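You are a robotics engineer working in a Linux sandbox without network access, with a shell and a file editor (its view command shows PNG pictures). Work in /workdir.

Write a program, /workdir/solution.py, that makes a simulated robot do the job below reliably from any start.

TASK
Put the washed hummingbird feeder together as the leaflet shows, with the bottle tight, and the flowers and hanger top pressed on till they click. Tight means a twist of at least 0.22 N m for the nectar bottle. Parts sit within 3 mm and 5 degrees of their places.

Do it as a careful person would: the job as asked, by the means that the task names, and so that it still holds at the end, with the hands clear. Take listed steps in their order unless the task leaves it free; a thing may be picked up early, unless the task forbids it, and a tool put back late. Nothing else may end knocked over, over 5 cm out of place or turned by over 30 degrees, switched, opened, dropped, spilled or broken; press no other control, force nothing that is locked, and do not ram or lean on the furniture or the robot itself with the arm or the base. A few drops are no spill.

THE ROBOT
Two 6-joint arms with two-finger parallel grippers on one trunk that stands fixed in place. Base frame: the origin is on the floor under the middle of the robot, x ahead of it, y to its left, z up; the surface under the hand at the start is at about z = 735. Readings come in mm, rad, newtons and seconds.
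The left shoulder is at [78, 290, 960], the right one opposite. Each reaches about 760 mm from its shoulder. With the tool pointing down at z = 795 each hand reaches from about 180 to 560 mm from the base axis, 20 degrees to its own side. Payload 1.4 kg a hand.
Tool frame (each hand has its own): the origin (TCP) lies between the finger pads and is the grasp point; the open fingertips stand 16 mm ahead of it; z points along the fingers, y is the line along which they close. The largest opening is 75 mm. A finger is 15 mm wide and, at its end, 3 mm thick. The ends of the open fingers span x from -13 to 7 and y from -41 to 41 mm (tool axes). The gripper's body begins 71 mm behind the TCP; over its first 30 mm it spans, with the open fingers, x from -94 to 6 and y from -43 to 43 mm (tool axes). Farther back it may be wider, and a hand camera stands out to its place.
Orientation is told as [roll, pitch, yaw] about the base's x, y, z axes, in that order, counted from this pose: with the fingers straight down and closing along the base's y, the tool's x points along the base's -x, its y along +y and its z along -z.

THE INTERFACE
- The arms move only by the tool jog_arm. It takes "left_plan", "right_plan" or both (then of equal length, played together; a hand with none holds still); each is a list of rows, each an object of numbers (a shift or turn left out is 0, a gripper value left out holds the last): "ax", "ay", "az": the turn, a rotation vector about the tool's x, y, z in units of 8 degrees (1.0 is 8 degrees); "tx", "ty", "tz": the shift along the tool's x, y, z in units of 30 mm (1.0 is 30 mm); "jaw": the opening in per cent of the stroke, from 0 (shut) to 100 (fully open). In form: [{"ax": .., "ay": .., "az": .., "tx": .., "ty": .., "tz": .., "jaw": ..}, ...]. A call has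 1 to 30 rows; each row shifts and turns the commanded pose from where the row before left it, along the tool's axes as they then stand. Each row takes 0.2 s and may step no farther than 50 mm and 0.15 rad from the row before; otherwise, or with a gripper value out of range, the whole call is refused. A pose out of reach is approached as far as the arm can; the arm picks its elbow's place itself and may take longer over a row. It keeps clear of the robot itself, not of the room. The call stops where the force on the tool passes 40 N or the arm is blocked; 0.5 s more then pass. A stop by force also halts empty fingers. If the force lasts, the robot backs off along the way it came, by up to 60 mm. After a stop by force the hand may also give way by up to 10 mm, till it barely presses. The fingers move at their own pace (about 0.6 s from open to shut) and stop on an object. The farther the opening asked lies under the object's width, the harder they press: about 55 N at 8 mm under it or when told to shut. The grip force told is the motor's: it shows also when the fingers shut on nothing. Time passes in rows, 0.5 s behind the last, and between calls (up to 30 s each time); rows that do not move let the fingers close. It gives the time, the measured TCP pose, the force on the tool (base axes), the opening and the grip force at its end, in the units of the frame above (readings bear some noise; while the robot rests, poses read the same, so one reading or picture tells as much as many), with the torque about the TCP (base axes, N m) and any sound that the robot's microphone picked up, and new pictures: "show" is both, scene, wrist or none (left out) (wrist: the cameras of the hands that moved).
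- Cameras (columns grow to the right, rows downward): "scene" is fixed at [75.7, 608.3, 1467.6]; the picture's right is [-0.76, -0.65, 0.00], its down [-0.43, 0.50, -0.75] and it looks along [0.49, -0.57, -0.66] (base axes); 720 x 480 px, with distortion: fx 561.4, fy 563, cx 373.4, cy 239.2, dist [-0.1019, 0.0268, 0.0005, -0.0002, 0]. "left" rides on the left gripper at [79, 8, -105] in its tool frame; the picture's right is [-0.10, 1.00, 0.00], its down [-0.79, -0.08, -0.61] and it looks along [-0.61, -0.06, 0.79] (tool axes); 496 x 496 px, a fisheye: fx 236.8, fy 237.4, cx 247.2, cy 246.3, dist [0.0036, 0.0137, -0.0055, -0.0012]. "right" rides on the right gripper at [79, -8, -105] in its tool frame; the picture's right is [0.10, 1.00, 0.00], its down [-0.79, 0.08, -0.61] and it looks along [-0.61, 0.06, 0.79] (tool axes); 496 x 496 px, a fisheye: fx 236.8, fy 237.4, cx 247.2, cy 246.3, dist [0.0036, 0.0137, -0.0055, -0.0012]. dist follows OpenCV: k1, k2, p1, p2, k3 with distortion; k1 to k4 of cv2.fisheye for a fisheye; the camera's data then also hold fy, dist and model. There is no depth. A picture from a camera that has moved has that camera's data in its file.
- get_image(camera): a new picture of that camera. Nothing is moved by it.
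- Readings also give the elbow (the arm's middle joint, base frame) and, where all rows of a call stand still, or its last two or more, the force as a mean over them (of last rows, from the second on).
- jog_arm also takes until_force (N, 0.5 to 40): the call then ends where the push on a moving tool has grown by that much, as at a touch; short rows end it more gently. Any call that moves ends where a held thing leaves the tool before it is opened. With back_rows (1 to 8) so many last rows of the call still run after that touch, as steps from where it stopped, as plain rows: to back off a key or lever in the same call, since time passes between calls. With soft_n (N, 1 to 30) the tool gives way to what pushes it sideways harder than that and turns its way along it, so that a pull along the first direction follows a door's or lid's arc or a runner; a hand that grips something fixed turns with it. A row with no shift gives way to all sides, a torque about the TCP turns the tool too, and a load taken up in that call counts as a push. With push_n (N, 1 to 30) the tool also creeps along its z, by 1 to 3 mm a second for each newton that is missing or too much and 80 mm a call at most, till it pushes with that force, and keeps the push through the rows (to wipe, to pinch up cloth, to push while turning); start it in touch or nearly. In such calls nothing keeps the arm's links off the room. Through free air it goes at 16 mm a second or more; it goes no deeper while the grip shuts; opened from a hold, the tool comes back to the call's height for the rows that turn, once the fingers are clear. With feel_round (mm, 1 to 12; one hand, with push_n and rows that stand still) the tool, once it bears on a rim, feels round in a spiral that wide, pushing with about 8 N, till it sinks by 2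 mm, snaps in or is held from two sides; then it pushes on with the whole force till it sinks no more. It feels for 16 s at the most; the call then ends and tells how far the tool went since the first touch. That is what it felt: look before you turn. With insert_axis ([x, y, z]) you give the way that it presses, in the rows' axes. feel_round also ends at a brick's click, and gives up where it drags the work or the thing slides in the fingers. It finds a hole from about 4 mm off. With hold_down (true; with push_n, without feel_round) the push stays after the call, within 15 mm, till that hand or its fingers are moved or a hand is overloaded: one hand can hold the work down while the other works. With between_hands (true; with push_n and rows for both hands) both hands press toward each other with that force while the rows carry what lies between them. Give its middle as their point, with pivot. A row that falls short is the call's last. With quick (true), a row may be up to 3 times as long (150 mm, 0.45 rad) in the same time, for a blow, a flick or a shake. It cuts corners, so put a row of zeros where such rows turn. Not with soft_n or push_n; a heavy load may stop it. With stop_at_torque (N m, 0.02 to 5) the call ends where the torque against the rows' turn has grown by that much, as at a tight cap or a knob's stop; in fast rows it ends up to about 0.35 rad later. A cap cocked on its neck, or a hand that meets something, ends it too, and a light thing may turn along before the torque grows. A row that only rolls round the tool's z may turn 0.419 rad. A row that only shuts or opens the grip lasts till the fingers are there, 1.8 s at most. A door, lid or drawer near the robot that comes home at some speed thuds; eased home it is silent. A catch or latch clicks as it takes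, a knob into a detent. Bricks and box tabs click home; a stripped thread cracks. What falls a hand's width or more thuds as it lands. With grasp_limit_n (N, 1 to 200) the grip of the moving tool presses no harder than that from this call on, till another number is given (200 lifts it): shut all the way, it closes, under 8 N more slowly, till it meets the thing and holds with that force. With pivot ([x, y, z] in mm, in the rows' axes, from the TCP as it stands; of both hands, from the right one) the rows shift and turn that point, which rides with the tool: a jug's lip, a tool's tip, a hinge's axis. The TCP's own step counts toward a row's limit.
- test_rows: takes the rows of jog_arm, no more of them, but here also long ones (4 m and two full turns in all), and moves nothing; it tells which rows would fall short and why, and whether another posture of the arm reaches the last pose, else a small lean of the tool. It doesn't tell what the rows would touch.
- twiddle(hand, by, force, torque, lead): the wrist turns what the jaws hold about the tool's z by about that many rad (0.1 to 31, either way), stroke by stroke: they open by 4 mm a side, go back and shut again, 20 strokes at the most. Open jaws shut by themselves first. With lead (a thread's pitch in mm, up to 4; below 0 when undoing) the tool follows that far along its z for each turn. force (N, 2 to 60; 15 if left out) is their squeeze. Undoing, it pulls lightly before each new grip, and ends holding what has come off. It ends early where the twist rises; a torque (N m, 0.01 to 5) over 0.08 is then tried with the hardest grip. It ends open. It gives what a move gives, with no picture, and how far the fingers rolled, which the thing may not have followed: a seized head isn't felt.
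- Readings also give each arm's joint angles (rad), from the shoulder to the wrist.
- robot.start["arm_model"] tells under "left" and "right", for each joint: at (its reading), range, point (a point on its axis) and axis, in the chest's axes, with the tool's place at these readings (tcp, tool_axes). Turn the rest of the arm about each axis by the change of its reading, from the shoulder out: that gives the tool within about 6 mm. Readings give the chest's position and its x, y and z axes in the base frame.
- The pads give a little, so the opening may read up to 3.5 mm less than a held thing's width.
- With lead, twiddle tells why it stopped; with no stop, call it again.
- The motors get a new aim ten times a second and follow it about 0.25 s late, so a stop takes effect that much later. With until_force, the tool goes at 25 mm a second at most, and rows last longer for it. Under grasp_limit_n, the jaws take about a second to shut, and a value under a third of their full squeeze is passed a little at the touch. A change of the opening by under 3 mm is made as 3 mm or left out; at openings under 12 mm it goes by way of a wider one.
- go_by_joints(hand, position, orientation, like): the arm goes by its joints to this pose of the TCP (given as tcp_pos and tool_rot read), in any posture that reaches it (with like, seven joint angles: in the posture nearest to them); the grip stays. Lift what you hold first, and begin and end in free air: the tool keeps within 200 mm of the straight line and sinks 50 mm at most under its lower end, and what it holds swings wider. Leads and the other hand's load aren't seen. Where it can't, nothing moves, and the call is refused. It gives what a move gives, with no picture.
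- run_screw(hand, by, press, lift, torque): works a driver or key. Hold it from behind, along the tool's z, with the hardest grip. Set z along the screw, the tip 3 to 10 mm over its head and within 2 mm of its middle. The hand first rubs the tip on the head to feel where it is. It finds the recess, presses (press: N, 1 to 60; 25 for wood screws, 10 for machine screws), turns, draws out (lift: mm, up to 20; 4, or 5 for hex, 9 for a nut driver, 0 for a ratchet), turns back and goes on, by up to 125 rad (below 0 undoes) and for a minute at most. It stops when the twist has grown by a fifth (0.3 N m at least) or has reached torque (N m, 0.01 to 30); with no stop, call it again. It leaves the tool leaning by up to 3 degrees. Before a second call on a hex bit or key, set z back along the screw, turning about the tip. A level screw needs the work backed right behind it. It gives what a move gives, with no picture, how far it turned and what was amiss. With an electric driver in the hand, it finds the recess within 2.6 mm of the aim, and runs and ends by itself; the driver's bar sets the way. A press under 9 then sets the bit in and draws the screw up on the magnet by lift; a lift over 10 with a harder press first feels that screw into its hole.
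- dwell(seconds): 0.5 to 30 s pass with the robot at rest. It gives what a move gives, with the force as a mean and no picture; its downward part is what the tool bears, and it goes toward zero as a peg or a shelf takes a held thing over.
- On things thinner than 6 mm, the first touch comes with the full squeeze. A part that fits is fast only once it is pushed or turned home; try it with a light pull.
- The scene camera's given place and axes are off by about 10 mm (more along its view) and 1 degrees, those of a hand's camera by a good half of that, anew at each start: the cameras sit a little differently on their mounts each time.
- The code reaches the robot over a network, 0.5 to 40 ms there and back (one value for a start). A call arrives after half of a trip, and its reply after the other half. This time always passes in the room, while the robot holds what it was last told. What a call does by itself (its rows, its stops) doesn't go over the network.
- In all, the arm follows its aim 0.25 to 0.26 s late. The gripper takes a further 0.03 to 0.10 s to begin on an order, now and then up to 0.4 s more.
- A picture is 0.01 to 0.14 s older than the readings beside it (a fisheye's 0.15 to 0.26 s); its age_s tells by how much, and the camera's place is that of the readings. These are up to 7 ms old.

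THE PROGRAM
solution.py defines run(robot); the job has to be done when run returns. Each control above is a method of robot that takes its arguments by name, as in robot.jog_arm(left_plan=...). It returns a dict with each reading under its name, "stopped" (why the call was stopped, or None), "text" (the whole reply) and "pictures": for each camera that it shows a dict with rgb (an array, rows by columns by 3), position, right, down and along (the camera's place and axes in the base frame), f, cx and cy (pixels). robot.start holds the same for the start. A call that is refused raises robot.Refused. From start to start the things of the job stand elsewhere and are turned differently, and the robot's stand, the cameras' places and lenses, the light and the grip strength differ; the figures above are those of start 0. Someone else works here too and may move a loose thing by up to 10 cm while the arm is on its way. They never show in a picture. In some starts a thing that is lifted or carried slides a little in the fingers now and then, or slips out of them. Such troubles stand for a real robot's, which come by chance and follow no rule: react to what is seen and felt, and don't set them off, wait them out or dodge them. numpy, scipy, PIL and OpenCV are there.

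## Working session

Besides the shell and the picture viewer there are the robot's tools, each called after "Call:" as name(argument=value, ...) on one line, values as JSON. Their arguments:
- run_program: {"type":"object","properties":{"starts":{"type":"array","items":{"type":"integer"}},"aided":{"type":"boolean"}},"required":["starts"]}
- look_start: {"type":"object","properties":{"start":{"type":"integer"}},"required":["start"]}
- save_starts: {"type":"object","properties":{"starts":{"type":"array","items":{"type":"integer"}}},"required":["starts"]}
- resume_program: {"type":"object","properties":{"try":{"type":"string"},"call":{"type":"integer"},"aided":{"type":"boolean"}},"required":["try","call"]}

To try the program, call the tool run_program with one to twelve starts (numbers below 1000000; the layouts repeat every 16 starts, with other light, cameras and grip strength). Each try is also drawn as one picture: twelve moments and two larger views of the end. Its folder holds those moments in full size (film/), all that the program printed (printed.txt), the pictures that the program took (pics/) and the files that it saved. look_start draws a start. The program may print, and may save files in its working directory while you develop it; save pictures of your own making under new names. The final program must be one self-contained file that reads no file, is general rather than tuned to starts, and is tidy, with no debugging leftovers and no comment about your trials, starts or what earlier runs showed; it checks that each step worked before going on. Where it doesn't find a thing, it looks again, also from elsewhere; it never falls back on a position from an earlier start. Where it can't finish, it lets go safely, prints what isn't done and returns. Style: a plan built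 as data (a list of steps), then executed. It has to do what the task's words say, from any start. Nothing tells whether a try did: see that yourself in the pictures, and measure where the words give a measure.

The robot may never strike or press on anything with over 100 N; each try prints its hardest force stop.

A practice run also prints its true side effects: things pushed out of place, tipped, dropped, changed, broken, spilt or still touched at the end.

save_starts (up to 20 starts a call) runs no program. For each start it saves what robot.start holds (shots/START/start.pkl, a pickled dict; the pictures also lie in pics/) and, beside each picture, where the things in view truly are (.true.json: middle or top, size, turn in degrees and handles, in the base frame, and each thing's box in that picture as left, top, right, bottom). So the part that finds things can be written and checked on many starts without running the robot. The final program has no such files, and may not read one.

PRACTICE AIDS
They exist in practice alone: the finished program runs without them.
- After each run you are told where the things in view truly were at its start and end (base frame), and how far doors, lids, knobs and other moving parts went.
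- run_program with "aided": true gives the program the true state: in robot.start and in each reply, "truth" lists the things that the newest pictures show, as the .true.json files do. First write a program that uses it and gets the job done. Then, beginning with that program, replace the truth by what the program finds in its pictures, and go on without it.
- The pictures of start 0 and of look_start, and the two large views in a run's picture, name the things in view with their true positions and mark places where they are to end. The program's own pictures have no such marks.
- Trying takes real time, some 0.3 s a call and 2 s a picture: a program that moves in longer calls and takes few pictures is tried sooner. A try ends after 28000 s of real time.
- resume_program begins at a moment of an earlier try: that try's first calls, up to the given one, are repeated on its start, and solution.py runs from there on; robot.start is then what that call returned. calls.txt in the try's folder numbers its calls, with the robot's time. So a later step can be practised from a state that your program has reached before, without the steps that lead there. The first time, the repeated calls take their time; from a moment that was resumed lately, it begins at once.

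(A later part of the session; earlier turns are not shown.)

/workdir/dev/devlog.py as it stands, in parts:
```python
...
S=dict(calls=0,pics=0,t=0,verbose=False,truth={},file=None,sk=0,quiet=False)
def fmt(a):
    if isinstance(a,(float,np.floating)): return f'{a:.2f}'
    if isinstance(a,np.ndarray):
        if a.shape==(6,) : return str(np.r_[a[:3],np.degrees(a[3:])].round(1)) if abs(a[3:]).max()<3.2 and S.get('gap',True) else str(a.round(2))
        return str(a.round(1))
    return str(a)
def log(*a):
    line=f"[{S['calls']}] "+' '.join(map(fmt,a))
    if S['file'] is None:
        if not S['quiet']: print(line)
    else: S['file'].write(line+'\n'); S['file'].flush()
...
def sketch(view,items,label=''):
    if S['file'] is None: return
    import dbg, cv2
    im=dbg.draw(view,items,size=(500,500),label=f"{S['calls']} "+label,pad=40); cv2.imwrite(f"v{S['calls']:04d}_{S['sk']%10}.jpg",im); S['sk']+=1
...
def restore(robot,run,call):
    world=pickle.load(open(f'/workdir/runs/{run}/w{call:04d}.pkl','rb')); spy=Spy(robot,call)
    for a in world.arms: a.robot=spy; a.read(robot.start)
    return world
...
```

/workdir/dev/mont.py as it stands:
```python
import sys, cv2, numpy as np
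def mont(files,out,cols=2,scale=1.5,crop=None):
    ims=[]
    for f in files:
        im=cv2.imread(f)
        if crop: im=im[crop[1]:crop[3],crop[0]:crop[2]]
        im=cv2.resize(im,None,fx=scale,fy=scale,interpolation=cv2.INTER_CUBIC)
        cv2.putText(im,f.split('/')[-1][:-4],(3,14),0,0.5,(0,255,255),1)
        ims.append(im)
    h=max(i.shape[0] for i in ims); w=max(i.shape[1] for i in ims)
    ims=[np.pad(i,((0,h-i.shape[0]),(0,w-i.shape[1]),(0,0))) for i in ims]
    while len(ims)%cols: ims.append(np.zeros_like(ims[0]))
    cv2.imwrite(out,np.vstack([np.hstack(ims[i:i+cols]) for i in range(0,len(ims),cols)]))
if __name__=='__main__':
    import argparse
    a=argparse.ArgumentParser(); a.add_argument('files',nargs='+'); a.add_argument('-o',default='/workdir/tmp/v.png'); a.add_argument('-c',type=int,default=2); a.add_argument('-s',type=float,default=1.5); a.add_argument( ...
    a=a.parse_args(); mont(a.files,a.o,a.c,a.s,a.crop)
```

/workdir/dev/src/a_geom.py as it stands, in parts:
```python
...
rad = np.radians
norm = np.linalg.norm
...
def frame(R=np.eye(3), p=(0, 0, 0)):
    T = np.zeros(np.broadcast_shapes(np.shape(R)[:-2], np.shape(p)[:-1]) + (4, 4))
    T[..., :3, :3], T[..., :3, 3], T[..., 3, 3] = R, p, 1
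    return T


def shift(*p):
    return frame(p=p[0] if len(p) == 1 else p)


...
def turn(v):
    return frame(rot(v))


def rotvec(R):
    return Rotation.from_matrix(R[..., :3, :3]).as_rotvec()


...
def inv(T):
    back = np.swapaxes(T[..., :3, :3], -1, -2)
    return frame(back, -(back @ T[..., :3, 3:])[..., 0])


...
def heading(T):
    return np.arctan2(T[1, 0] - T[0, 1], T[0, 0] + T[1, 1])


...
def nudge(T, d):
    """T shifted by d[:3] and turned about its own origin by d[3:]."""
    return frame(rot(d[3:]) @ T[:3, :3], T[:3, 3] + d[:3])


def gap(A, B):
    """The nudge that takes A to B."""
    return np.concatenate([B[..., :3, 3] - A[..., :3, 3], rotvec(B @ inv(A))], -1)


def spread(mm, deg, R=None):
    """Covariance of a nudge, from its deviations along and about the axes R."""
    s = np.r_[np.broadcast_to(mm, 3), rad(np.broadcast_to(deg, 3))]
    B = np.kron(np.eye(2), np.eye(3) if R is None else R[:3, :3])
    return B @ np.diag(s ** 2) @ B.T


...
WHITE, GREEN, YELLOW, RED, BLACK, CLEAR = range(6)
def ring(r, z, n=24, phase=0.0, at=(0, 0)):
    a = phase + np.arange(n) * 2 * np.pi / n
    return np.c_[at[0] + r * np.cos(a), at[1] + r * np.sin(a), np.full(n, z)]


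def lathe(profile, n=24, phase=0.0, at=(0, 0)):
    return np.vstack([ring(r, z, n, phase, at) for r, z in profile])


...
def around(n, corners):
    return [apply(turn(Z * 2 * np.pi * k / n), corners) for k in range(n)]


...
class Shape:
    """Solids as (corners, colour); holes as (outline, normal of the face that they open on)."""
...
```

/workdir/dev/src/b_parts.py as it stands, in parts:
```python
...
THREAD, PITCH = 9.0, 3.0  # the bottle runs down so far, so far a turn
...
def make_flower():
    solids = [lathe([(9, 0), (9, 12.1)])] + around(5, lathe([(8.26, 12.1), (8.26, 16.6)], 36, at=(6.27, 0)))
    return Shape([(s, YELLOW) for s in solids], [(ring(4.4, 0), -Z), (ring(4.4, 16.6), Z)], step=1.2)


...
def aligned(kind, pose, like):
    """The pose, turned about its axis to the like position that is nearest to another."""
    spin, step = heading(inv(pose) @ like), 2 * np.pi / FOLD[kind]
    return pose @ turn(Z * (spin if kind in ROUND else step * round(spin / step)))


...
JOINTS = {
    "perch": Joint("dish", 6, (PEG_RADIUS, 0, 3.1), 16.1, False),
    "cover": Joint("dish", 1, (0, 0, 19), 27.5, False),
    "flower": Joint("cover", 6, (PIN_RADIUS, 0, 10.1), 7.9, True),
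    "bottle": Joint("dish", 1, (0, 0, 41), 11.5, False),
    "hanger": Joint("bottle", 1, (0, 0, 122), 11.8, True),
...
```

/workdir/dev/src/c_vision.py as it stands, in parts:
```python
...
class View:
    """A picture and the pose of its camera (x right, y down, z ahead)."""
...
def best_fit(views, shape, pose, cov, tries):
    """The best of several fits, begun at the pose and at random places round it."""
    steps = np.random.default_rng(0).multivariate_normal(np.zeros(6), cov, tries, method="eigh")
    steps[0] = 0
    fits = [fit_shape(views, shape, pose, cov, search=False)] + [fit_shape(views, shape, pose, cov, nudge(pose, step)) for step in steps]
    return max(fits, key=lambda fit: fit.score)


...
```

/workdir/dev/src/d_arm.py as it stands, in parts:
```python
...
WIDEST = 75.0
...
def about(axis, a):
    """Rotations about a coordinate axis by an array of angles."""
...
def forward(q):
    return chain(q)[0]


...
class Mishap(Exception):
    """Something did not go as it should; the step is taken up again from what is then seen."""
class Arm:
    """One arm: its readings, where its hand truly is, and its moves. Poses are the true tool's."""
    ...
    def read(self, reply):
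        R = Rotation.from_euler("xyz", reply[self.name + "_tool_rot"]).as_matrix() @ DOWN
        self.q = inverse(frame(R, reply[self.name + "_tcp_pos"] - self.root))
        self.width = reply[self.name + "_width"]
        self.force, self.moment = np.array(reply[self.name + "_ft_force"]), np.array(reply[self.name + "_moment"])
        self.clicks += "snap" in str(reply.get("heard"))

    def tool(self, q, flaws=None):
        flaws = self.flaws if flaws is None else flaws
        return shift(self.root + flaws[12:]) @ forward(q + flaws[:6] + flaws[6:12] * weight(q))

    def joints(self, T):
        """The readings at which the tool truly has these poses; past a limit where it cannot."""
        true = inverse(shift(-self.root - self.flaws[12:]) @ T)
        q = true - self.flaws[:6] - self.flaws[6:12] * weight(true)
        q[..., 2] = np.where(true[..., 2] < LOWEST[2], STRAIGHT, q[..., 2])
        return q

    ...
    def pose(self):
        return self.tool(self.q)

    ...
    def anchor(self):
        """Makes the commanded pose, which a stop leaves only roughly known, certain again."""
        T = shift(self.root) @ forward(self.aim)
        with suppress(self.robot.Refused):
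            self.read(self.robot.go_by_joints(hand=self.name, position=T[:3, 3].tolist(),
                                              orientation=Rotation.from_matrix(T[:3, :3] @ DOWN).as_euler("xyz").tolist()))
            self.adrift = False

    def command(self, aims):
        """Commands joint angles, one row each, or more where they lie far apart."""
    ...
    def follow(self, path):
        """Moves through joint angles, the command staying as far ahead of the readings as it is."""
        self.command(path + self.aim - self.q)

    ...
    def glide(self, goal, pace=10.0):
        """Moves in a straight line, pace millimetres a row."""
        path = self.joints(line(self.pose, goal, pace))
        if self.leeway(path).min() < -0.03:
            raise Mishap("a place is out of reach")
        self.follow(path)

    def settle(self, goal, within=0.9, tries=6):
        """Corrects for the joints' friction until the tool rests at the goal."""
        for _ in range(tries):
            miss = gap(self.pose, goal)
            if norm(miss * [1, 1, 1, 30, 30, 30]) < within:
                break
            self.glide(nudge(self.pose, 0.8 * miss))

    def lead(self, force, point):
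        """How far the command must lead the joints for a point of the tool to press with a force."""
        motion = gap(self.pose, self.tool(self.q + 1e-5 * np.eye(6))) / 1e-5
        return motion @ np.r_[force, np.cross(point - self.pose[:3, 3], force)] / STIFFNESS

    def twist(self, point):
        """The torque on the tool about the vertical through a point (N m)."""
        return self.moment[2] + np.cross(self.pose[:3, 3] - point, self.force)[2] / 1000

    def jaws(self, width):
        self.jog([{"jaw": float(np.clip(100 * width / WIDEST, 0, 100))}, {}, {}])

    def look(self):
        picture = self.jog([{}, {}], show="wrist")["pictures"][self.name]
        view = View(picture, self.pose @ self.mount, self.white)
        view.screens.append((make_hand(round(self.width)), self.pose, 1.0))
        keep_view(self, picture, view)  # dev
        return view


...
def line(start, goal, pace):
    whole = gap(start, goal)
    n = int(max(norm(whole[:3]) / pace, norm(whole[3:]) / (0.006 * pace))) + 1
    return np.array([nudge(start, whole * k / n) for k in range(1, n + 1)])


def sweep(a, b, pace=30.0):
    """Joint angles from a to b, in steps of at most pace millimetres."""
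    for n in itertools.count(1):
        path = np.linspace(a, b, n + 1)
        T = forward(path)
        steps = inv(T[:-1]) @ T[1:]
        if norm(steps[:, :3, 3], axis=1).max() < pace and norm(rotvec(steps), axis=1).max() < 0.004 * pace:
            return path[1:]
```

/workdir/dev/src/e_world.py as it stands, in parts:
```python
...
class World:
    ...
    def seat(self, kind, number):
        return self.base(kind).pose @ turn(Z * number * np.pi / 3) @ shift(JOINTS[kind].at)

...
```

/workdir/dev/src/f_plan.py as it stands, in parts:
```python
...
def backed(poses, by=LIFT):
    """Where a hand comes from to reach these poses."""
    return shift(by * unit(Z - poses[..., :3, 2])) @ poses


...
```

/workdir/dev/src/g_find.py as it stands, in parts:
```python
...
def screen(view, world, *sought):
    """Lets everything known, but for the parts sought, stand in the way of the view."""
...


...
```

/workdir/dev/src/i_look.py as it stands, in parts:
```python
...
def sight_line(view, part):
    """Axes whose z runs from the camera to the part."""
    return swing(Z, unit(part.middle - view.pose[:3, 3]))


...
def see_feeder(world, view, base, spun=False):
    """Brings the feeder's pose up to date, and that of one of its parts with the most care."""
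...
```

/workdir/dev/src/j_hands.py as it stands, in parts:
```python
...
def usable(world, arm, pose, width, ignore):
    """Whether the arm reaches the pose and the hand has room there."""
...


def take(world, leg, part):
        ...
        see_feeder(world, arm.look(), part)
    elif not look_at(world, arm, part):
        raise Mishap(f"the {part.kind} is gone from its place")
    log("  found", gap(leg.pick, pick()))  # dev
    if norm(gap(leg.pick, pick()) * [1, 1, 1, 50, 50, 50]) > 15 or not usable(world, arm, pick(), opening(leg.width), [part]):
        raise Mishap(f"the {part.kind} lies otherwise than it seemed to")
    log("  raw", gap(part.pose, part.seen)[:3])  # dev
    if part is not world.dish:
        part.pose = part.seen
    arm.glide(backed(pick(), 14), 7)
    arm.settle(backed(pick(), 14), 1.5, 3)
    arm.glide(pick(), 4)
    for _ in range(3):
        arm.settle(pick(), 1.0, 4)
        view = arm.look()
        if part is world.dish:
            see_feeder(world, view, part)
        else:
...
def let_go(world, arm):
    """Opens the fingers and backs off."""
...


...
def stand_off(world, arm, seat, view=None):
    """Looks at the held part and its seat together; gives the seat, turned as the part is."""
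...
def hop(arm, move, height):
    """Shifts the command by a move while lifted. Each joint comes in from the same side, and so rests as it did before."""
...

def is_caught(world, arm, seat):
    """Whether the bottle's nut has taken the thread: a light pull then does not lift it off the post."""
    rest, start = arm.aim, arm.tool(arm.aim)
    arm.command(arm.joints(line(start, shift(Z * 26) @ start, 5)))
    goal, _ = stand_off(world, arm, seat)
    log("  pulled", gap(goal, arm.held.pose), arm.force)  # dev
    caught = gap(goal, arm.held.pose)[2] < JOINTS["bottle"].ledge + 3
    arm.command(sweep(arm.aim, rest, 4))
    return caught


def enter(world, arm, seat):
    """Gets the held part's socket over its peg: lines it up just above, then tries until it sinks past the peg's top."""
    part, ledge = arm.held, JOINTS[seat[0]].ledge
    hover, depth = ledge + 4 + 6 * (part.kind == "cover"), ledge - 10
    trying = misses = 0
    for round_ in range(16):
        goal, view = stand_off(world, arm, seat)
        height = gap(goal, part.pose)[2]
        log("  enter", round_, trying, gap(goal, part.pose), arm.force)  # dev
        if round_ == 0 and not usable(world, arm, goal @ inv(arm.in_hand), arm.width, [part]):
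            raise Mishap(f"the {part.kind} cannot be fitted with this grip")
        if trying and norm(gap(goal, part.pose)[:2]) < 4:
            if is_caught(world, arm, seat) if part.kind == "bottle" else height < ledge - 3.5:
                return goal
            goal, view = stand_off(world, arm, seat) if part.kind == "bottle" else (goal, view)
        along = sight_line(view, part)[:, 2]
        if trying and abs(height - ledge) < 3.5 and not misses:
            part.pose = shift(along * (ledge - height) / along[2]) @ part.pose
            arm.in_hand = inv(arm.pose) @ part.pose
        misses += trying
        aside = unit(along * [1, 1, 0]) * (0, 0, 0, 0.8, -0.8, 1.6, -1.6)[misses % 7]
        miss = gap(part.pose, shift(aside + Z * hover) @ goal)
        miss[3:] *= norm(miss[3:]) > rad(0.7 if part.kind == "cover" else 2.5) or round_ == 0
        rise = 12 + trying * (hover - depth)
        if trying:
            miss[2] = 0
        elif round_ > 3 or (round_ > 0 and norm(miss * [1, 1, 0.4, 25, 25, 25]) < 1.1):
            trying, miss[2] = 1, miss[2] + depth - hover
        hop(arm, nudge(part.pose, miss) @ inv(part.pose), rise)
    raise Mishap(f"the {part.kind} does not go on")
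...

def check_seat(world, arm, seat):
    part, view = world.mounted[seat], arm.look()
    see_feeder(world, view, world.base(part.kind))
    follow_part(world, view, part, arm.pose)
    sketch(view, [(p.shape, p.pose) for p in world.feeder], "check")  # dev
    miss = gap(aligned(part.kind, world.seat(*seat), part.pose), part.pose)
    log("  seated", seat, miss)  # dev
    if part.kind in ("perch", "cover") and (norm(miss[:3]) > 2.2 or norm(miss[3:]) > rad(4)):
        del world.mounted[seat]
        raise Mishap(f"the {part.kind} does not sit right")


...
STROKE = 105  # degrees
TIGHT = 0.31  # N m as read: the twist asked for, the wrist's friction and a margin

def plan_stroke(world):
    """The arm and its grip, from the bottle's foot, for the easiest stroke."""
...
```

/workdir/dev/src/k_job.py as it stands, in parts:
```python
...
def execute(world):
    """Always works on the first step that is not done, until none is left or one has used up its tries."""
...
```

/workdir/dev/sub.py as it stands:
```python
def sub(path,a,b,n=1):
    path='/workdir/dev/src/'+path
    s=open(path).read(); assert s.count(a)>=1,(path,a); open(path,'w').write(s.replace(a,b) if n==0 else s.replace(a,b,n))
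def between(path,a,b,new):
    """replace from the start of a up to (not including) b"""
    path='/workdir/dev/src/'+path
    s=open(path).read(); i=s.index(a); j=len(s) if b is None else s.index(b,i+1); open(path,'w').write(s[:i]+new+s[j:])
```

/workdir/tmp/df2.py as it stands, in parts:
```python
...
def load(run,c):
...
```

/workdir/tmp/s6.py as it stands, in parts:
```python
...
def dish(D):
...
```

Call:
resume_program(try="035_start2", call=159)

```text
start 2: the program ran to its end; ended at 366 s after 6 calls; force stops 0; side effects: none; picture: runs/037_start2/film.png
truly, at the start (base frame, mm): nectar dish middle [637.0, 108.0, 773.0], turned 89.0 degrees; feeder cover middle [640.0, 285.0, 758.0], turned -90.0 degrees; perch middle [509.0, 328.0, 754.0], turned 166.0 degrees; perch middle [592.0, 416.0, 747.0], turned 11.0 degrees; perch middle [481.0, 162.0, 754.0], turned 80.0 degrees; perch middle [431.0, 381.0, 754.0], turned 89.0 degrees; perch middle [389.0, 315.0, 747.0], turned -90.0 degrees; perch middle [377.0, 227.0, 742.0], turned -160.0 degrees; feeding flower middle [500.0, -82.0, 755.0], turned -121.0 degrees; feeding flower middle [394.0, -201.0, 744.0], turned -140.0 degrees; feeding flower middle [536.0, -302.0, 755.0], turned 20.0 degrees; feeding flower middle [433.0, -352.0, 743.0], turned -143.0 degrees; feeding flower middle [548.0, -221.0, 755.0], turned -18.0 degrees; feeding flower middle [418.0, -303.0, 755.0], turned -1.0 degrees; nectar bottle middle [631.0, -115.0, 774.0], turned 108.0 degrees; hanger top middle [634.0, -330.0, 766.0], turned -168.0 degrees
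truly, at the end (base frame, mm): nectar dish middle [476.0, 4.0, 773.0], turned 90.0 degrees; feeder cover middle [640.0, 285.0, 758.0], turned -90.0 degrees; perch middle [509.0, 328.0, 754.0], turned 166.0 degrees; perch middle [592.0, 416.0, 747.0], turned 11.0 degrees; perch middle [481.0, 162.0, 754.0], turned 80.0 degrees; perch middle [431.0, 381.0, 754.0], turned 89.0 degrees; perch middle [389.0, 315.0, 747.0], turned -90.0 degrees; perch middle [377.0, 227.0, 742.0], turned -160.0 degrees; feeding flower middle [322.0, -235.0, 743.0], turned -138.0 degrees; feeding flower middle [394.0, -201.0, 744.0], turned -140.0 degrees; feeding flower middle [536.0, -302.0, 755.0], turned 20.0 degrees; feeding flower middle [433.0, -352.0, 743.0], turned -143.0 degrees; feeding flower middle [548.0, -221.0, 755.0], turned -18.0 degrees; feeding flower middle [418.0, -303.0, 755.0], turned -1.0 degrees; nectar bottle middle [631.0, -115.0, 774.0], turned 110.0 degrees; hanger top middle [634.0, -330.0, 766.0], turned -168.0 degrees
[1.146, 0.672, 2.081, -0.329, 0.623, -1.67] [-0.1  0.8 -1. ] [-0.   0.1  0. ] [1.147, 0.672, 0.0, 2.082, -0.33, 2.194, -1.67]
[1.146, 0.673, 2.096, -0.327, 0.622, -1.67] [-0.1 -1.1 -0.8] [-0.01, -0.04, -0.05] [ 6.3 23.  15.8  3.5 -0.9  0. ]
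[1.146, 0.673, 2.088, -0.331, 0.623, -1.671] [-0.3 -1.   0.3] [0.04, 0.03, 0.0] [-2.5  1.8  1.   0.5  0.3  0. ]
[1.145, 0.623, 2.073, -0.325, 0.62, -1.668] [-0.1  0.1 -0.6] [0.02, 0.0, -0.03] [-2.3  1.3  0.8  0.4  0.3 -0. ]
[1.143, 0.667, 2.065, -0.327, 0.624, -1.675] [-1.3 -1.1  0.5] [0.0, 0.04, 0.0] [-1.2  0.   0.7  0.5  0.2 -0.1]
```

```bash
cd /workdir; cat > solution.py <<'E'
import sys; sys.path[:0]=['/workdir/dev/src','/workdir/dev']
from k_job import *
import devlog, pickle, time
def run(robot):
    w=pickle.load(open('/workdir/runs/035_start2/w0179.pkl','rb')); a=w.arms[1]; a.robot=robot; a.read(robot.start); a.aim=a.q
    L=[]
    def note(tag,r):
        if 'right_tcp_pos' in r: a.read(r)
        L.append((tag,r.get('t'),a.q,r['pictures'].get('right')))
    q0=a.q
    for rep in range(3):
        for k in range(5): note('img',robot.get_image(camera='right'))
        for k in range(3): note('rows',robot.jog_arm(right_plan=[{},{}],show='wrist'))
        for k in range(2): note('dwell',robot.dwell(seconds=1)); note('img',robot.get_image(camera='right'))
        a.follow(sweep(a.q,q0+[-.1,0.3,-.9,.8,-.3,0])); a.follow(sweep(a.q,q0)); L.append(('moved',0,a.q,None))
    for tag,t,q,p in L:
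        s=''
        if p:
            v=View(p,a.tool(q)@a.mount); F=best_fit([v],SHAPES['dish'],w.dish.pose,spread(8,2),5); s=devlog.fmt(gap(w.dish.pose,F.pose))+' '+str(p['age_s'])
        print(tag,t,((q-q0)*1000).round(),s)
E
```

```text
(no output)
```

Call:
resume_program(try="035_start2", call=159)

```text
start 2: the program ran to its end; ended at 388 s after 42 calls; force stops 0; side effects: none; picture: runs/038_start2/film.png
truly, at the start (base frame, mm): nectar dish middle [637.0, 108.0, 773.0], turned 89.0 degrees; feeder cover middle [640.0, 285.0, 758.0], turned -90.0 degrees; perch middle [509.0, 328.0, 754.0], turned 166.0 degrees; perch middle [592.0, 416.0, 747.0], turned 11.0 degrees; perch middle [481.0, 162.0, 754.0], turned 80.0 degrees; perch middle [431.0, 381.0, 754.0], turned 89.0 degrees; perch middle [389.0, 315.0, 747.0], turned -90.0 degrees; perch middle [377.0, 227.0, 742.0], turned -160.0 degrees; feeding flower middle [500.0, -82.0, 755.0], turned -121.0 degrees; feeding flower middle [394.0, -201.0, 744.0], turned -140.0 degrees; feeding flower middle [536.0, -302.0, 755.0], turned 20.0 degrees; feeding flower middle [433.0, -352.0, 743.0], turned -143.0 degrees; feeding flower middle [548.0, -221.0, 755.0], turned -18.0 degrees; feeding flower middle [418.0, -303.0, 755.0], turned -1.0 degrees; nectar bottle middle [631.0, -115.0, 774.0], turned 108.0 degrees; hanger top middle [634.0, -330.0, 766.0], turned -168.0 degrees
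truly, at the end (base frame, mm): nectar dish middle [476.0, 4.0, 773.0], turned 90.0 degrees; feeder cover middle [640.0, 285.0, 758.0], turned -90.0 degrees; perch middle [509.0, 328.0, 754.0], turned 166.0 degrees; perch middle [592.0, 416.0, 747.0], turned 11.0 degrees; perch middle [481.0, 162.0, 754.0], turned 80.0 degrees; perch middle [431.0, 381.0, 754.0], turned 89.0 degrees; perch middle [389.0, 315.0, 747.0], turned -90.0 degrees; perch middle [377.0, 227.0, 742.0], turned -160.0 degrees; feeding flower middle [322.0, -235.0, 743.0], turned -138.0 degrees; feeding flower middle [394.0, -201.0, 744.0], turned -140.0 degrees; feeding flower middle [536.0, -302.0, 755.0], turned 20.0 degrees; feeding flower middle [433.0, -352.0, 743.0], turned -143.0 degrees; feeding flower middle [548.0, -221.0, 755.0], turned -18.0 degrees; feeding flower middle [418.0, -303.0, 755.0], turned -1.0 degrees; nectar bottle middle [631.0, -115.0, 774.0], turned 110.0 degrees; hanger top middle [634.0, -330.0, 766.0], turned -168.0 degrees
1] 0.202
img None [0. 0. 0. 0. 0. 0.] [-9.3 -4.  -1.  -1.2  4.1  1. ] 0.185
img None [0. 0. 0. 0. 0. 0.] [-9.  -4.3 -1.6 -1.2  2.9  0.7] 0.192
img None [0. 0. 0. 0. 0. 0.] [-9.3 -4.  -2.6 -0.4  2.8  0.1] 0.176
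rows 360.0 [-0.  1. 14.  2.  0. -0.] [ 2.2 12.9  8.5  2.  -0.4 -0. ] 0.173
rows 360.9 [-1. -0.  8. -2. -1. -1.] [-2.4  1.7  1.2  0.5  0.3  0. ] 0.193
rows 361.9 [-1. -0.  7. -1. -1. -1.] [-2.4  1.6  1.2  0.5  0.2  0. ] 0.19
dwell 363.5 [-1. -0.  6.  0. -1. -1.] 
img None [-1. -0.  6.  0. -1. -1.] [-2.3  1.5  1.   0.5  0.2  0. ] 0.186
dwell 365.0 [-1. -0.  6. -1. -1. -1.] 
img None [-1. -0.  6. -1. -1. -1.] [-2.2  1.5  1.1  0.5  0.2  0. ] 0.195
moved 0 [ -6. -12.  24.  -7. -13.  -5.] 
img None [ -6. -12.  24.  -7. -13.  -5.] [-2.   0.8  3.6  1.  -0.1 -0.2] 0.182
img None [ -6. -12.  24.  -7. -13.  -5.] [-1.9  1.2  3.2  1.  -0.1 -0.2] 0.199
img None [ -6. -12.  24.  -7. -13.  -5.] [-2.3  1.6  2.2  0.7  0.2 -0.1] 0.172
img None [ -6. -12.  24.  -7. -13.  -5.] [-2.4  1.7  1.6  0.6  0.2 -0. ] 0.179
img None [ -6. -12.  24.  -7. -13.  -5.] [-2.4  1.7  1.5  0.5  0.2 -0. ] 0.196
rows 369.8 [ -7. -10.  24.  -8. -14.  -6.] [-2.1  1.5  0.8  0.5  0.3  0. ] 0.193
rows 370.7 [ -7. -10.  24.  -8. -14.  -6.] [-2.2  1.5  0.8  0.5  0.3  0. ] 0.18
rows 371.6 [ -7. -10.  24.  -8. -14.  -6.] [-2.1  1.6  0.8  0.5  0.3  0. ] 0.2
dwell 373.2 [ -7. -11.  24.  -8. -14.  -6.] 
img None [ -7. -11.  24.  -8. -14.  -6.] [-2.1  1.6  0.9  0.5  0.3  0. ] 0.186
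dwell 374.8 [ -6. -11.  25.  -8. -14.  -6.] 
img None [ -6. -11.  25.  -8. -14.  -6.] [-2.1  1.5  0.9  0.5  0.3  0. ] 0.182
moved 0 [ -5.  -3.  14.  -2. -12.  -1.] 
img None [ -5.  -3.  14.  -2. -12.  -1.] [-2.5  0.9  2.2  0.6 -0.  -0.2] 0.203
img None [ -5.  -3.  14.  -2. -12.  -1.] [-2.5  0.9  1.7  0.4  0.1 -0.2] 0.177
img None [ -5.  -3.  14.  -2. -12.  -1.] [-2.6  1.1  1.5  0.4  0.1 -0.2] 0.184
img None [ -5.  -3.  14.  -2. -12.  -1.] [-2.5  1.4  1.2  0.5  0.2 -0.1] 0.2
img None [ -5.  -3.  14.  -2. -12.  -1.] [-2.5  2.   0.4  0.5  0.3  0.1] 0.184
rows 379.7 [-4. -3. 16. -5. -9. -1.] [-2.2  1.7  0.9  0.5  0.2  0.1] 0.204
rows 380.6 [-4. -3. 16. -5. -9. -1.] [-2.2  1.7  0.9  0.5  0.2  0.1] 0.191
rows 381.6 [-4. -3. 16. -5. -9. -1.] [-2.2  1.6  0.9  0.5  0.2  0.1] 0.188
dwell 383.1 [-3. -4. 16. -5. -8. -1.] 
img None [-3. -4. 16. -5. -8. -1.] [-2.3  1.6  1.   0.5  0.2  0. ] 0.174
dwell 384.7 [-3. -3. 15. -5. -8. -0.] 
img None [-3. -3. 15. -5. -8. -0.] [-2.2  1.7  0.9  0.4  0.2  0. ] 0.204
moved 0 [-0.  8. -4.  9. -3.  3.]
```

```bash
cd /workdir; cat runs/038_start2/printed.txt | sed 's/  */ /g; s/\[ /[/g'
```

```text
img None [0. 0. 0. 0. 0. 0.] [-6.8 -1.7 0.4 0. -0.3 1.2] 0.185
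img None [0. 0. 0. 0. 0. 0.] [-5.8 -1.7 -1.7 -0.1 -0.2 0.1] 0.202
img None [0. 0. 0. 0. 0. 0.] [-9.3 -4. -1. -1.2 4.1 1. ] 0.185
img None [0. 0. 0. 0. 0. 0.] [-9. -4.3 -1.6 -1.2 2.9 0.7] 0.192
img None [0. 0. 0. 0. 0. 0.] [-9.3 -4. -2.6 -0.4 2.8 0.1] 0.176
rows 360.0 [-0. 1. 14. 2. 0. -0.] [2.2 12.9 8.5 2. -0.4 -0. ] 0.173
rows 360.9 [-1. -0. 8. -2. -1. -1.] [-2.4 1.7 1.2 0.5 0.3 0. ] 0.193
rows 361.9 [-1. -0. 7. -1. -1. -1.] [-2.4 1.6 1.2 0.5 0.2 0. ] 0.19
dwell 363.5 [-1. -0. 6. 0. -1. -1.] 
img None [-1. -0. 6. 0. -1. -1.] [-2.3 1.5 1. 0.5 0.2 0. ] 0.186
dwell 365.0 [-1. -0. 6. -1. -1. -1.] 
img None [-1. -0. 6. -1. -1. -1.] [-2.2 1.5 1.1 0.5 0.2 0. ] 0.195
moved 0 [-6. -12. 24. -7. -13. -5.] 
img None [-6. -12. 24. -7. -13. -5.] [-2. 0.8 3.6 1. -0.1 -0.2] 0.182
img None [-6. -12. 24. -7. -13. -5.] [-1.9 1.2 3.2 1. -0.1 -0.2] 0.199
img None [-6. -12. 24. -7. -13. -5.] [-2.3 1.6 2.2 0.7 0.2 -0.1] 0.172
img None [-6. -12. 24. -7. -13. -5.] [-2.4 1.7 1.6 0.6 0.2 -0. ] 0.179
img None [-6. -12. 24. -7. -13. -5.] [-2.4 1.7 1.5 0.5 0.2 -0. ] 0.196
rows 369.8 [-7. -10. 24. -8. -14. -6.] [-2.1 1.5 0.8 0.5 0.3 0. ] 0.193
rows 370.7 [-7. -10. 24. -8. -14. -6.] [-2.2 1.5 0.8 0.5 0.3 0. ] 0.18
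rows 371.6 [-7. -10. 24. -8. -14. -6.] [-2.1 1.6 0.8 0.5 0.3 0. ] 0.2
dwell 373.2 [-7. -11. 24. -8. -14. -6.] 
img None [-7. -11. 24. -8. -14. -6.] [-2.1 1.6 0.9 0.5 0.3 0. ] 0.186
dwell 374.8 [-6. -11. 25. -8. -14. -6.] 
img None [-6. -11. 25. -8. -14. -6.] [-2.1 1.5 0.9 0.5 0.3 0. ] 0.182
moved 0 [-5. -3. 14. -2. -12. -1.] 
img None [-5. -3. 14. -2. -12. -1.] [-2.5 0.9 2.2 0.6 -0. -0.2] 0.203
img None [-5. -3. 14. -2. -12. -1.] [-2.5 0.9 1.7 0.4 0.1 -0.2] 0.177
img None [-5. -3. 14. -2. -12. -1.] [-2.6 1.1 1.5 0.4 0.1 -0.2] 0.184
img None [-5. -3. 14. -2. -12. -1.] [-2.5 1.4 1.2 0.5 0.2 -0.1] 0.2
img None [-5. -3. 14. -2. -12. -1.] [-2.5 2. 0.4 0.5 0.3 0.1] 0.184
rows 379.7 [-4. -3. 16. -5. -9. -1.] [-2.2 1.7 0.9 0.5 0.2 0.1] 0.204
rows 380.6 [-4. -3. 16. -5. -9. -1.] [-2.2 1.7 0.9 0.5 0.2 0.1] 0.191
rows 381.6 [-4. -3. 16. -5. -9. -1.] [-2.2 1.6 0.9 0.5 0.2 0.1] 0.188
dwell 383.1 [-3. -4. 16. -5. -8. -1.] 
img None [-3. -4. 16. -5. -8. -1.] [-2.3 1.6 1. 0.5 0.2 0. ] 0.174
dwell 384.7 [-3. -3. 15. -5. -8. -0.] 
img None [-3. -3. 15. -5. -8. -0.] [-2.2 1.7 0.9 0.4 0.2 0. ] 0.204
moved 0 [-0. 8. -4. 9. -3. 3.] 
```

```bash
cd /workdir; ls runs/038_start2/pics | head -30 | tr '\n' ' '; python dev/mont.py $(ls runs/038_start2/pics/*right.png | head -8) -c 4 -s 0.7
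```

```text
194_right.json 194_right.png 195_right.json 195_right.png 196_right.json 196_right.png 197_right.json 197_right.png 198_right.json 198_right.png 199_right.json 199_right.png 200_right.json 200_right.png 201_right.json 201_right.png 203_right.json 203_right.png 205_right.json 205_right.png 208_right.json 208_right.png 209_right.json 209_right.png 210_right.json 210_right.png 211_right.json 211_right.png 212_right.json 212_right.png 
```

View /workdir/tmp/v.png

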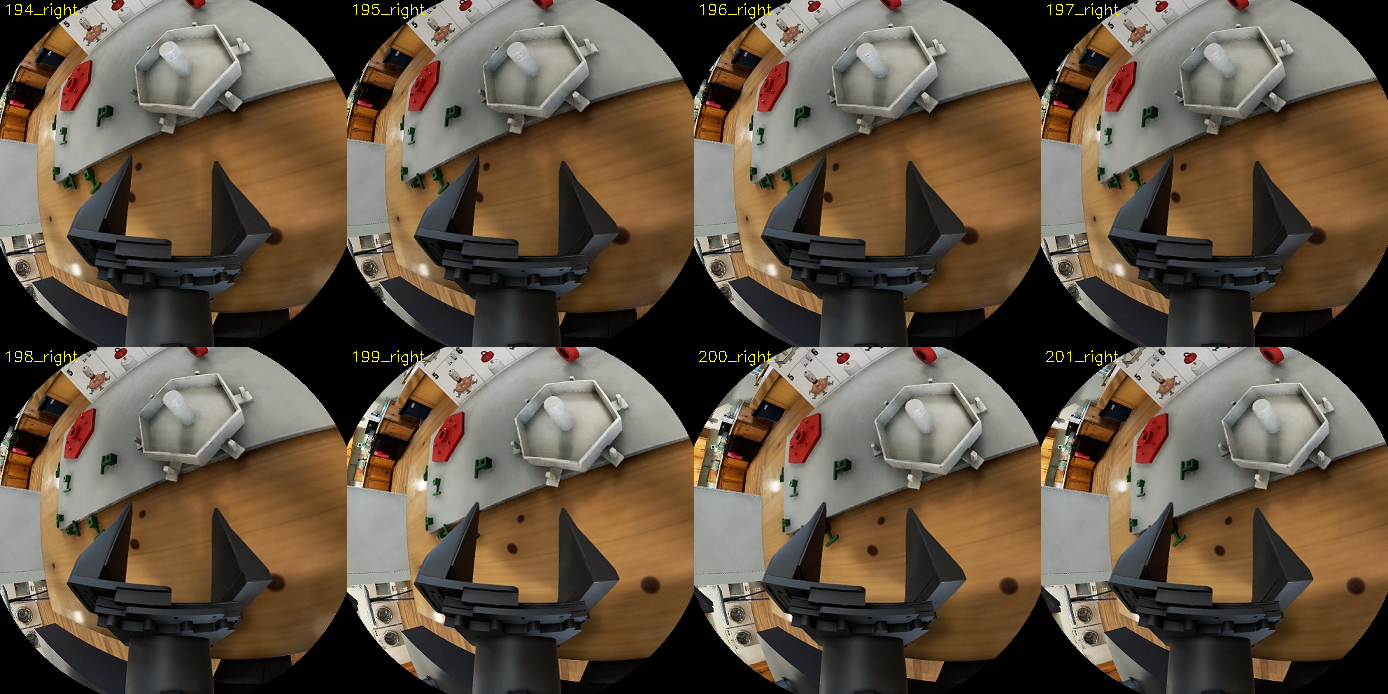

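```bash
cd /workdir; cat > solution.py <<'E'
import sys; sys.path[:0]=['/workdir/dev/src','/workdir/dev']
from k_job import *
import devlog, pickle, time
def run(robot):
    w=pickle.load(open('/workdir/runs/035_start2/w0179.pkl','rb')); a=w.arms[1]; a.robot=robot; a.read(robot.start); a.aim=a.q
    L=[]
    def note(tag,r):
        if 'right_tcp_pos' in r: a.read(r)
        L.append((tag,r.get('t'),a.q,r['pictures'].get('right'),r.get('right_elbow'),r.get('right_joint angles')))
    note('img',robot.get_image(camera='right'))
    a.jog([{}]*8); a.aim=a.q; a.anchor()
    A=np.array([0.9, 1.18, 0.43, 1.31, 0.21, -1.37]); B=np.array([1.14, 0.67, 2.1, -0.33, 0.62, -1.67]); C=np.array([0.9,.9,1.0,1.0,.21,-1.37])
    for nm,q,pace in (('A',A,30),('B',B,30),('A',A,30),('B slow',B,15),('C',C,30),('B',B,30)):
        path=sweep(a.q,q,pace); P=forward(np.vstack([a.aim,path]))
        note(nm+str(len(path)),robot.jog_arm(right_plan=[row(s) for s in inv(P[:-1])@P[1:]],show='wrist')); a.aim=q
        for k in range(3): note('rows',robot.jog_arm(right_plan=[{}],show='wrist'))
    pickle.dump(L,open('L.pkl','wb'))
E
cat > tmp/c2.py <<'E'
import sys; sys.path[:0]=['/workdir/dev/src','/workdir/dev']
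from k_job import *
import pickle,devlog
w=pickle.load(open('/workdir/runs/035_start2/w0179.pkl','rb')); a=w.arms[1]
for tag,t,q,p,el,ja in pickle.load(open(sys.argv[1],'rb')):
    Fs=[]
    for d in (0,.06,.12,.2,.28,-.06,-.12):
        v=View(p,a.tool(q+[0,0,d,0,0,0])@a.mount); F=best_fit([v],SHAPES['dish'],w.dish.pose,spread(10,2),3); Fs.append((F.score,v.pose@inv(inv(v.pose)@F.pose)@inv(v.pose)@w.dish.pose if 0 else w.dish.pose@inv(inv(v.pose)@F.pose)))
        if F.score>.55: break
    s,cam=max(Fs,key=lambda f:f[0]); qq=a.joints(cam@inv(a.mount))
    print(tag,t,(q*1000).round(),round(s,2),'true-read',((qq-q)*1000).round())
E
```

```text
(no output)
```

Call:
resume_program(try="035_start2", call=159)

```text
start 2: the program ran to its end; ended at 391 s after 27 calls; force stops 0; side effects: none; picture: runs/039_start2/film.png
truly, at the start (base frame, mm): nectar dish middle [637.0, 108.0, 773.0], turned 89.0 degrees; feeder cover middle [640.0, 285.0, 758.0], turned -90.0 degrees; perch middle [509.0, 328.0, 754.0], turned 166.0 degrees; perch middle [592.0, 416.0, 747.0], turned 11.0 degrees; perch middle [481.0, 162.0, 754.0], turned 80.0 degrees; perch middle [431.0, 381.0, 754.0], turned 89.0 degrees; perch middle [389.0, 315.0, 747.0], turned -90.0 degrees; perch middle [377.0, 227.0, 742.0], turned -160.0 degrees; feeding flower middle [500.0, -82.0, 755.0], turned -121.0 degrees; feeding flower middle [394.0, -201.0, 744.0], turned -140.0 degrees; feeding flower middle [536.0, -302.0, 755.0], turned 20.0 degrees; feeding flower middle [433.0, -352.0, 743.0], turned -143.0 degrees; feeding flower middle [548.0, -221.0, 755.0], turned -18.0 degrees; feeding flower middle [418.0, -303.0, 755.0], turned -1.0 degrees; nectar bottle middle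 [631.0, -115.0, 774.0], turned 108.0 degrees; hanger top middle [634.0, -330.0, 766.0], turned -168.0 degrees
truly, at the end (base frame, mm): nectar dish middle [476.0, 4.0, 773.0], turned 90.0 degrees; feeder cover middle [640.0, 285.0, 758.0], turned -90.0 degrees; perch middle [509.0, 328.0, 754.0], turned 166.0 degrees; perch middle [592.0, 416.0, 747.0], turned 11.0 degrees; perch middle [481.0, 162.0, 754.0], turned 80.0 degrees; perch middle [431.0, 381.0, 754.0], turned 89.0 degrees; perch middle [389.0, 315.0, 747.0], turned -90.0 degrees; perch middle [377.0, 227.0, 742.0], turned -160.0 degrees; feeding flower middle [322.0, -235.0, 743.0], turned -138.0 degrees; feeding flower middle [394.0, -201.0, 744.0], turned -140.0 degrees; feeding flower middle [536.0, -302.0, 755.0], turned 20.0 degrees; feeding flower middle [433.0, -352.0, 743.0], turned -143.0 degrees; feeding flower middle [548.0, -221.0, 755.0], turned -18.0 degrees; feeding flower middle [418.0, -303.0, 755.0], turned -1.0 degrees; nectar bottle middle [631.0, -115.0, 774.0], turned 110.0 degrees; hanger top middle [634.0, -330.0, 766.0], turned -168.0 degrees
```

```bash
cd /workdir; python tmp/c2.py runs/039_start2/L.pkl | sed 's/  */ /g; s/\[ /[/g'
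```

```text
img None [1146. 672. 2081. -329. 623. -1670.] 0.69 true-read [-11. 12. 130. 1. -1. -20.]
A9 364.1 [902. 1169. 468. 1297. 213. -1376.] 0.77 true-read [7. 73. -228. 72. 6. -0.]
rows 364.9 [902. 1204. 439. 1314. 211. -1371.] 0.8 true-read [7. -13. -49. -26. 10. -4.]
rows 365.6 [902. 1205. 427. 1311. 212. -1372.] 0.79 true-read [4. -46. 67. -54. 3. 1.]
rows 366.4 [903. 1207. 430. 1315. 212. -1371.] 0.77 true-read [3. -71. 151. -81. 2. -1.]
B9 368.8 [1139. 677. 2108. -330. 613. -1669.] 0.7 true-read [-13. 8. 97. 12. -2. -16.]
rows 369.5 [1138. 677. 2120. -325. 613. -1667.] 0.69 true-read [-5. 8. 44. -10. 5. -13.]
rows 370.3 [1139. 676. 2114. -329. 613. -1668.] 0.71 true-read [-5. 8. -1. -7. 2. -11.]
rows 371.0 [1139. 676. 2114. -328. 614. -1668.] 0.71 true-read [-5. 8. -1. -7. 2. -11.]
A9 373.5 [902. 1191. 429. 1324. 212. -1372.] 0.77 true-read [5. 45. -189. 56. 7. 0.]
rows 374.2 [903. 1191. 411. 1321. 214. -1371.] 0.79 true-read [4. 33. -171. 34. -1. 2.]
rows 375.0 [903. 1189. 416. 1319. 214. -1372.] 0.8 true-read [3. -57. 83. -65. 0. 1.]
rows 375.7 [903. 1199. 405. 1330. 213. -1371.] 0.79 true-read [2. -81. 169. -90. 0. -0.]
B slow19 380.1 [1140. 680. 2088. -315. 618. -1661.] 0.73 true-read [-6. 11. -5. -6. 0. -9.]
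rows 380.8 [1141. 679. 2089. -314. 618. -1660.] 0.72 true-read [-5. 9. -2. -10. 2. -10.]
rows 381.6 [1141. 679. 2089. -314. 618. -1660.] 0.72 true-read [-4. 9. -2. -9. 2. -10.]
rows 382.4 [1141. 679. 2089. -314. 618. -1660.] 0.72 true-read [-4. 9. -2. -9. 2. -10.]
C7 384.3 [896. 895. 1012. 992. 210. -1383.] 0.78 true-read [9. 9. -8. -13. 16. -0.]
rows 385.1 [896. 896. 1009. 994. 210. -1383.] 0.76 true-read [2. 4. -4. 1. 2. -0.]
rows 385.8 [896. 896. 1009. 994. 210. -1383.] 0.76 true-read [2. 4. -4. 1. 1. -0.]
rows 386.6 [896. 896. 1009. 994. 210. -1383.] 0.76 true-read [2. 5. -7. 3. 1. -0.]
B7 388.5 [1142. 680. 2094. -324. 615. -1663.] 0.72 true-read [-4. 16. -23. 21. 3. -0.]
rows 389.3 [1142. 682. 2102. -334. 616. -1662.] 0.7 true-read [-3. 8. -3. -3. 3. -9.]
rows 390.1 [1142. 682. 2102. -334. 616. -1662.] 0.7 true-read [-3. 8. -4. -2. 3. -8.]
rows 390.8 [1142. 682. 2102. -334. 616. -1662.] 0.7 true-read [-3. 8. -4. -2. 3. -8.]
```

```bash
cd /workdir
python - <<'E'
import sys,re; sys.path.insert(0,'dev')
from sub import *
between('d_arm.py','def sweep(',None,'''def sweep(a, b, pace=30.0):
    """Joint angles from a to b, in steps of at most pace millimetres and with no joint much faster."""
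    for n in itertools.count(int(abs(b - a).max() / (0.0036 * pace)) + 1):
        path = np.linspace(a, b, n + 1)
        T = forward(path)
        steps = inv(T[:-1]) @ T[1:]
        if norm(steps[:, :3, 3], axis=1).max() < pace and norm(rotvec(steps), axis=1).max() < 0.004 * pace:
            return path[1:]
''')
sub('b_parts.py','''    solids = [lathe([(9, 0), (9, 12.1)])] + around(5, lathe([(8.26, 12.1), (8.26, 16.6)], 36, at=(6.27, 0)))
    return Shape([(s, YELLOW) for s in solids], [(ring(4.4, 0), -Z), (ring(4.4, 16.6), Z)], step=1.2)''','''    solids = [lathe([(8.7, 0), (8.7, 11.9)])] + around(5, lathe([(8.22, 11.9), (8.22, 16.4)], 36, at=(5.92, 0)))
    return Shape([(s, YELLOW) for s in solids], [(ring(4.4, 0), -Z), (ring(4.4, 16.4), Z)], step=1.2)''')
sub('j_hands.py','''        part.pose = part.seen
''','''        part.pose = shift(np.clip(gap(part.seen, part.pose)[:3] / 2, -1.5, 1.5)) @ part.seen
''')
between('j_hands.py','def is_caught(','def check_seat(','''def is_caught(world, arm, seat):
    """Whether the bottle's nut has taken the thread: a light pull then does not lift it off the post."""
    rest, start = arm.aim, arm.tool(arm.aim)
    arm.command(arm.joints(line(start, shift(Z * 26) @ start, 5)))
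    goal, _ = stand_off(world, arm, seat)
    log("  pulled", gap(goal, arm.held.pose), arm.force)  # dev
    caught = gap(goal, arm.held.pose)[2] < JOINTS["bottle"].ledge + 3
    arm.command(sweep(arm.aim, rest, 4))
    return caught


def press(arm, point, force):
    """Presses the point of the tool down, up to the force or a click, and eases off again; tells whether it clicked."""
    rest, clicks = arm.aim, arm.clicks
    with suppress(Mishap):
        for _ in range(14):
            arm.command([arm.aim + arm.lead(-3 * Z, point) * k / 2 for k in (1, 2)])
            log("    press", arm.force, arm.pose[:3, 3])  # dev
            if arm.clicks > clicks or arm.force[2] > force:
                break
        arm.command(sweep(arm.aim, rest))
    return arm.clicks > clicks


def lower(world, arm, seat, goal):
    """Slides the held part down its peg."""
    part = arm.held
    for _ in range(4):
        miss = gap(part.pose, goal)
        miss[2] -= 3
        miss[3:] *= norm(miss[3:]) > rad(0.7 if part.kind == "cover" else 2)
        arm.glide(nudge(part.pose, miss) @ inv(arm.in_hand), 3)
        goal, _ = stand_off(world, arm, seat)
        log("  lower", gap(goal, part.pose), arm.force)  # dev
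        if gap(goal, part.pose)[2] < 2.5:
            break
    press(arm, part.middle, 2)


def goes_home(world, arm, seat, goal):
    """After a try at the peg: takes the held part home if it has gone on, and tells whether it has."""
    part, joint = arm.held, JOINTS[seat[0]]
    off = gap(goal, part.pose)
    if norm(off[:2]) > 4:
        return False
    if part.kind == "bottle":
        return is_caught(world, arm, seat)
    if off[2] > joint.ledge - 3:
        return False
    if joint.clicks:
        return press(arm, part.middle, 24)
    lower(world, arm, seat, goal)
    return True


def next_spot(missed):
    """Where, from its seeming place, the peg most likely is, after tries at these spots have missed it."""
    spots = np.mgrid[-14:15, -14:15].reshape(2, -1).T * 0.25
    odds = (1 + (spots ** 2).sum(1) / 4) ** -3
    for spot in missed:
        odds *= 1 - 0.85 * np.exp(-((spots - spot) ** 2).sum(1) / 0.8)
    return spots[(np.exp(-((spots[:, None] - spots) ** 2).sum(2)) @ odds).argmax()]


def line_up(world, arm, seat, hover):
    """Brings the held part to rest so high over its seat."""
    part = arm.held
    for round_ in range(5):
        goal, _ = stand_off(world, arm, seat)
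        log("  enter", round_, 0, gap(goal, part.pose), arm.force)  # dev
        if round_ == 0 and not usable(world, arm, goal @ inv(arm.in_hand), arm.width, [part]):
            raise Mishap(f"the {part.kind} cannot be fitted with this grip")
        miss = gap(part.pose, shift(Z * hover) @ goal)
        miss[3:] *= norm(miss[3:]) > rad(0.7 if part.kind == "cover" else 2.5) or round_ == 0
        if round_ == 4 or (round_ > 0 and norm(miss * [1, 1, 0.4, 25, 25, 25]) < 1.2):
            return miss
        hop(arm, nudge(part.pose, miss) @ inv(part.pose), 12)


def fit_on(world, arm, seat, pose):
    """Puts the held part on its seat, trying spot after spot till it sinks over the peg; pose is where it was planned to sit."""
    part, ledge = arm.held, JOINTS[seat[0]].ledge
    hover, depth = ledge + 4 + 6 * (part.kind == "cover"), ledge - 10
    go(world, arm, shift(Z * (ledge + 18)) @ pose @ inv(arm.in_hand))
    miss = line_up(world, arm, seat, hover) + np.r_[0, 0, depth - hover, 0, 0, 0]
    missed, aim = [], np.zeros(2)
    for _ in range(20):
        hop(arm, nudge(part.pose, miss) @ inv(part.pose), 12 + (hover - depth) * bool(missed))
        goal, view = stand_off(world, arm, seat)
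        log("  enter", 10 + len(missed), 1, gap(goal, part.pose), arm.force)  # dev
        landed = arm.aim
        if goes_home(world, arm, seat, goal):
            break
        if arm.aim is not landed:
            goal, view = stand_off(world, arm, seat)
        # It rests on the peg, and so its distance from the camera is known.
        along, excess = sight_line(view, part)[:, 2], gap(goal, part.pose)[2] - ledge
        if abs(excess) < 7 and (abs(excess) > 1.2 or not missed):
            part.pose = shift(-excess * along / along[2]) @ part.pose
            arm.in_hand = inv(arm.pose) @ part.pose
        miss = gap(part.pose, goal)
        missed.append(-miss[:2])
        chance = (missed[-1] - aim) * 0.35 * (norm(missed[-1] - aim) < 1.8 and len(missed) > 1)  # of the miss, this much will not repeat
        aim = next_spot(missed)
        miss[:3] = *(miss[:2] + aim + chance), 0
        miss[3:] *= norm(miss[3:]) > rad(0.7 if part.kind == "cover" else 2.5)
    else:
        raise Mishap(f"the {part.kind} does not go on")
    part.pose = shift(Z * THREAD * (part.kind == "bottle")) @ aligned(part.kind, world.seat(*seat), part.pose)
    world.mounted[seat] = part
    let_go(world, arm)
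    check_seat(world, arm, seat)


''')
between('j_hands.py','def twist(',None,'''def twist(arm, foot, grip, step, force):
    """Grips the bottle, bears down on it and turns it through a stroke; tells whether it came up tight on the way."""
    arm.settle(foot @ grip, 1.2, 4)
    arm.jaws(0)
    if not 48 < arm.width < 60:
        raise Mishap("the fingers missed the bottle")
    idle, felt = arm.aim - arm.q, [0, 0]
    for _ in range(int(np.ceil(force / 4))):
        arm.command([arm.aim + arm.lead(-Z * force / np.ceil(force / 4), foot[:3, 3])])
    calm, pressed = arm.twist(foot[:3, 3]), arm.pose
    for turned in np.arange(step, STROKE + 1, step):
        goal = foot @ turn(-Z * rad(turned)) @ inv(foot) @ pressed
        goal[2, 3] = arm.pose[2, 3] - PITCH * step / 360
        arm.glide(goal)
        felt.append(arm.twist(foot[:3, 3]) - calm / 2)
        log("    twist", turned, gap(goal, arm.pose), arm.force, arm.moment * 1000, felt[-1])  # dev
        tight = min(felt[-3:]) > TIGHT or felt[-1] > 2 * TIGHT
        if tight:
            break
    for _ in range(2):
        arm.command(sweep(arm.aim, arm.q + idle))
    arm.jaws(WIDEST)
    return tight


def tighten(world):
    """Runs the bottle down stroke by stroke. Once the dish turns along, it bears down so that the mat holds the dish."""
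    bottle = world.mounted["bottle", 0]
    arm, grip = plan_stroke(world)
    arm.jaws(WIDEST)
    go(world, arm, backed(shift(bottle.pose[:3, 3]) @ grip, 45))
    see_feeder(world, arm.look(), world.dish)
    arm.glide(shift(bottle.pose[:3, 3]) @ grip, 6)
    down = False
    for _ in range(16):
        foot, before = shift(bottle.pose[:3, 3]), world.dish.pose
        tight = twist(arm, foot, grip, *((5, 26) if down else (STROKE / 5, 3)))
        turned = heading(arm.pose @ inv(grip))
        arm.follow(arm.joints(foot @ frame(about(2, np.linspace(turned, 0, 2 + int(abs(turned) / 0.12)))) @ grip))
        view = arm.look()
        see_feeder(world, view, world.dish, spun=True)
        screen(view, world, bottle)
        fit = best_fit([view], bottle.shape, bottle.pose, spread((0.3, 0.3, 1.5), 0.3), 3)
        rise = gap(world.seat("bottle", 0), fit.pose)[2]
        bottle.pose = shift(Z * rise) @ world.seat("bottle", 0)
        sketch(view, [(p.shape, p.pose) for p in world.feeder], "screw")  # dev
        log("  stroked", tight, rise, fit.score, gap(before, world.dish.pose))  # dev
        world.tight = tight and down and rise < 2.5
        down = down or tight or abs(heading(inv(before) @ world.dish.pose)) > rad(6) or rise < 0.5
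        if world.tight or norm(gap(world.site, world.dish.pose)[:2]) > 40:
            break
    let_go(world, arm)
''')
sub('j_hands.py','TIGHT = 0.31 ','TIGHT = 0.29 ')
E
cat >> dev/devlog.py <<'E'
def upgrade(world):
    """old checkpoints"""
    world.surveyed=True
    for a in world.arms: a.adrift=True
    return world
E
cat > solution.py <<'E'
import sys; sys.path[:0]=['/workdir/dev/src','/workdir/dev']
import k_job, devlog
def run(robot):
    w=devlog.upgrade(devlog.restore(robot,'035_start0',1152))
    devlog.S['stop']=lambda w,name: w.shake>0.7 or devlog.S['calls']>1500
    try: k_job.execute(w)
    except devlog.Stop: pass
E
```

```text
(no output)
```

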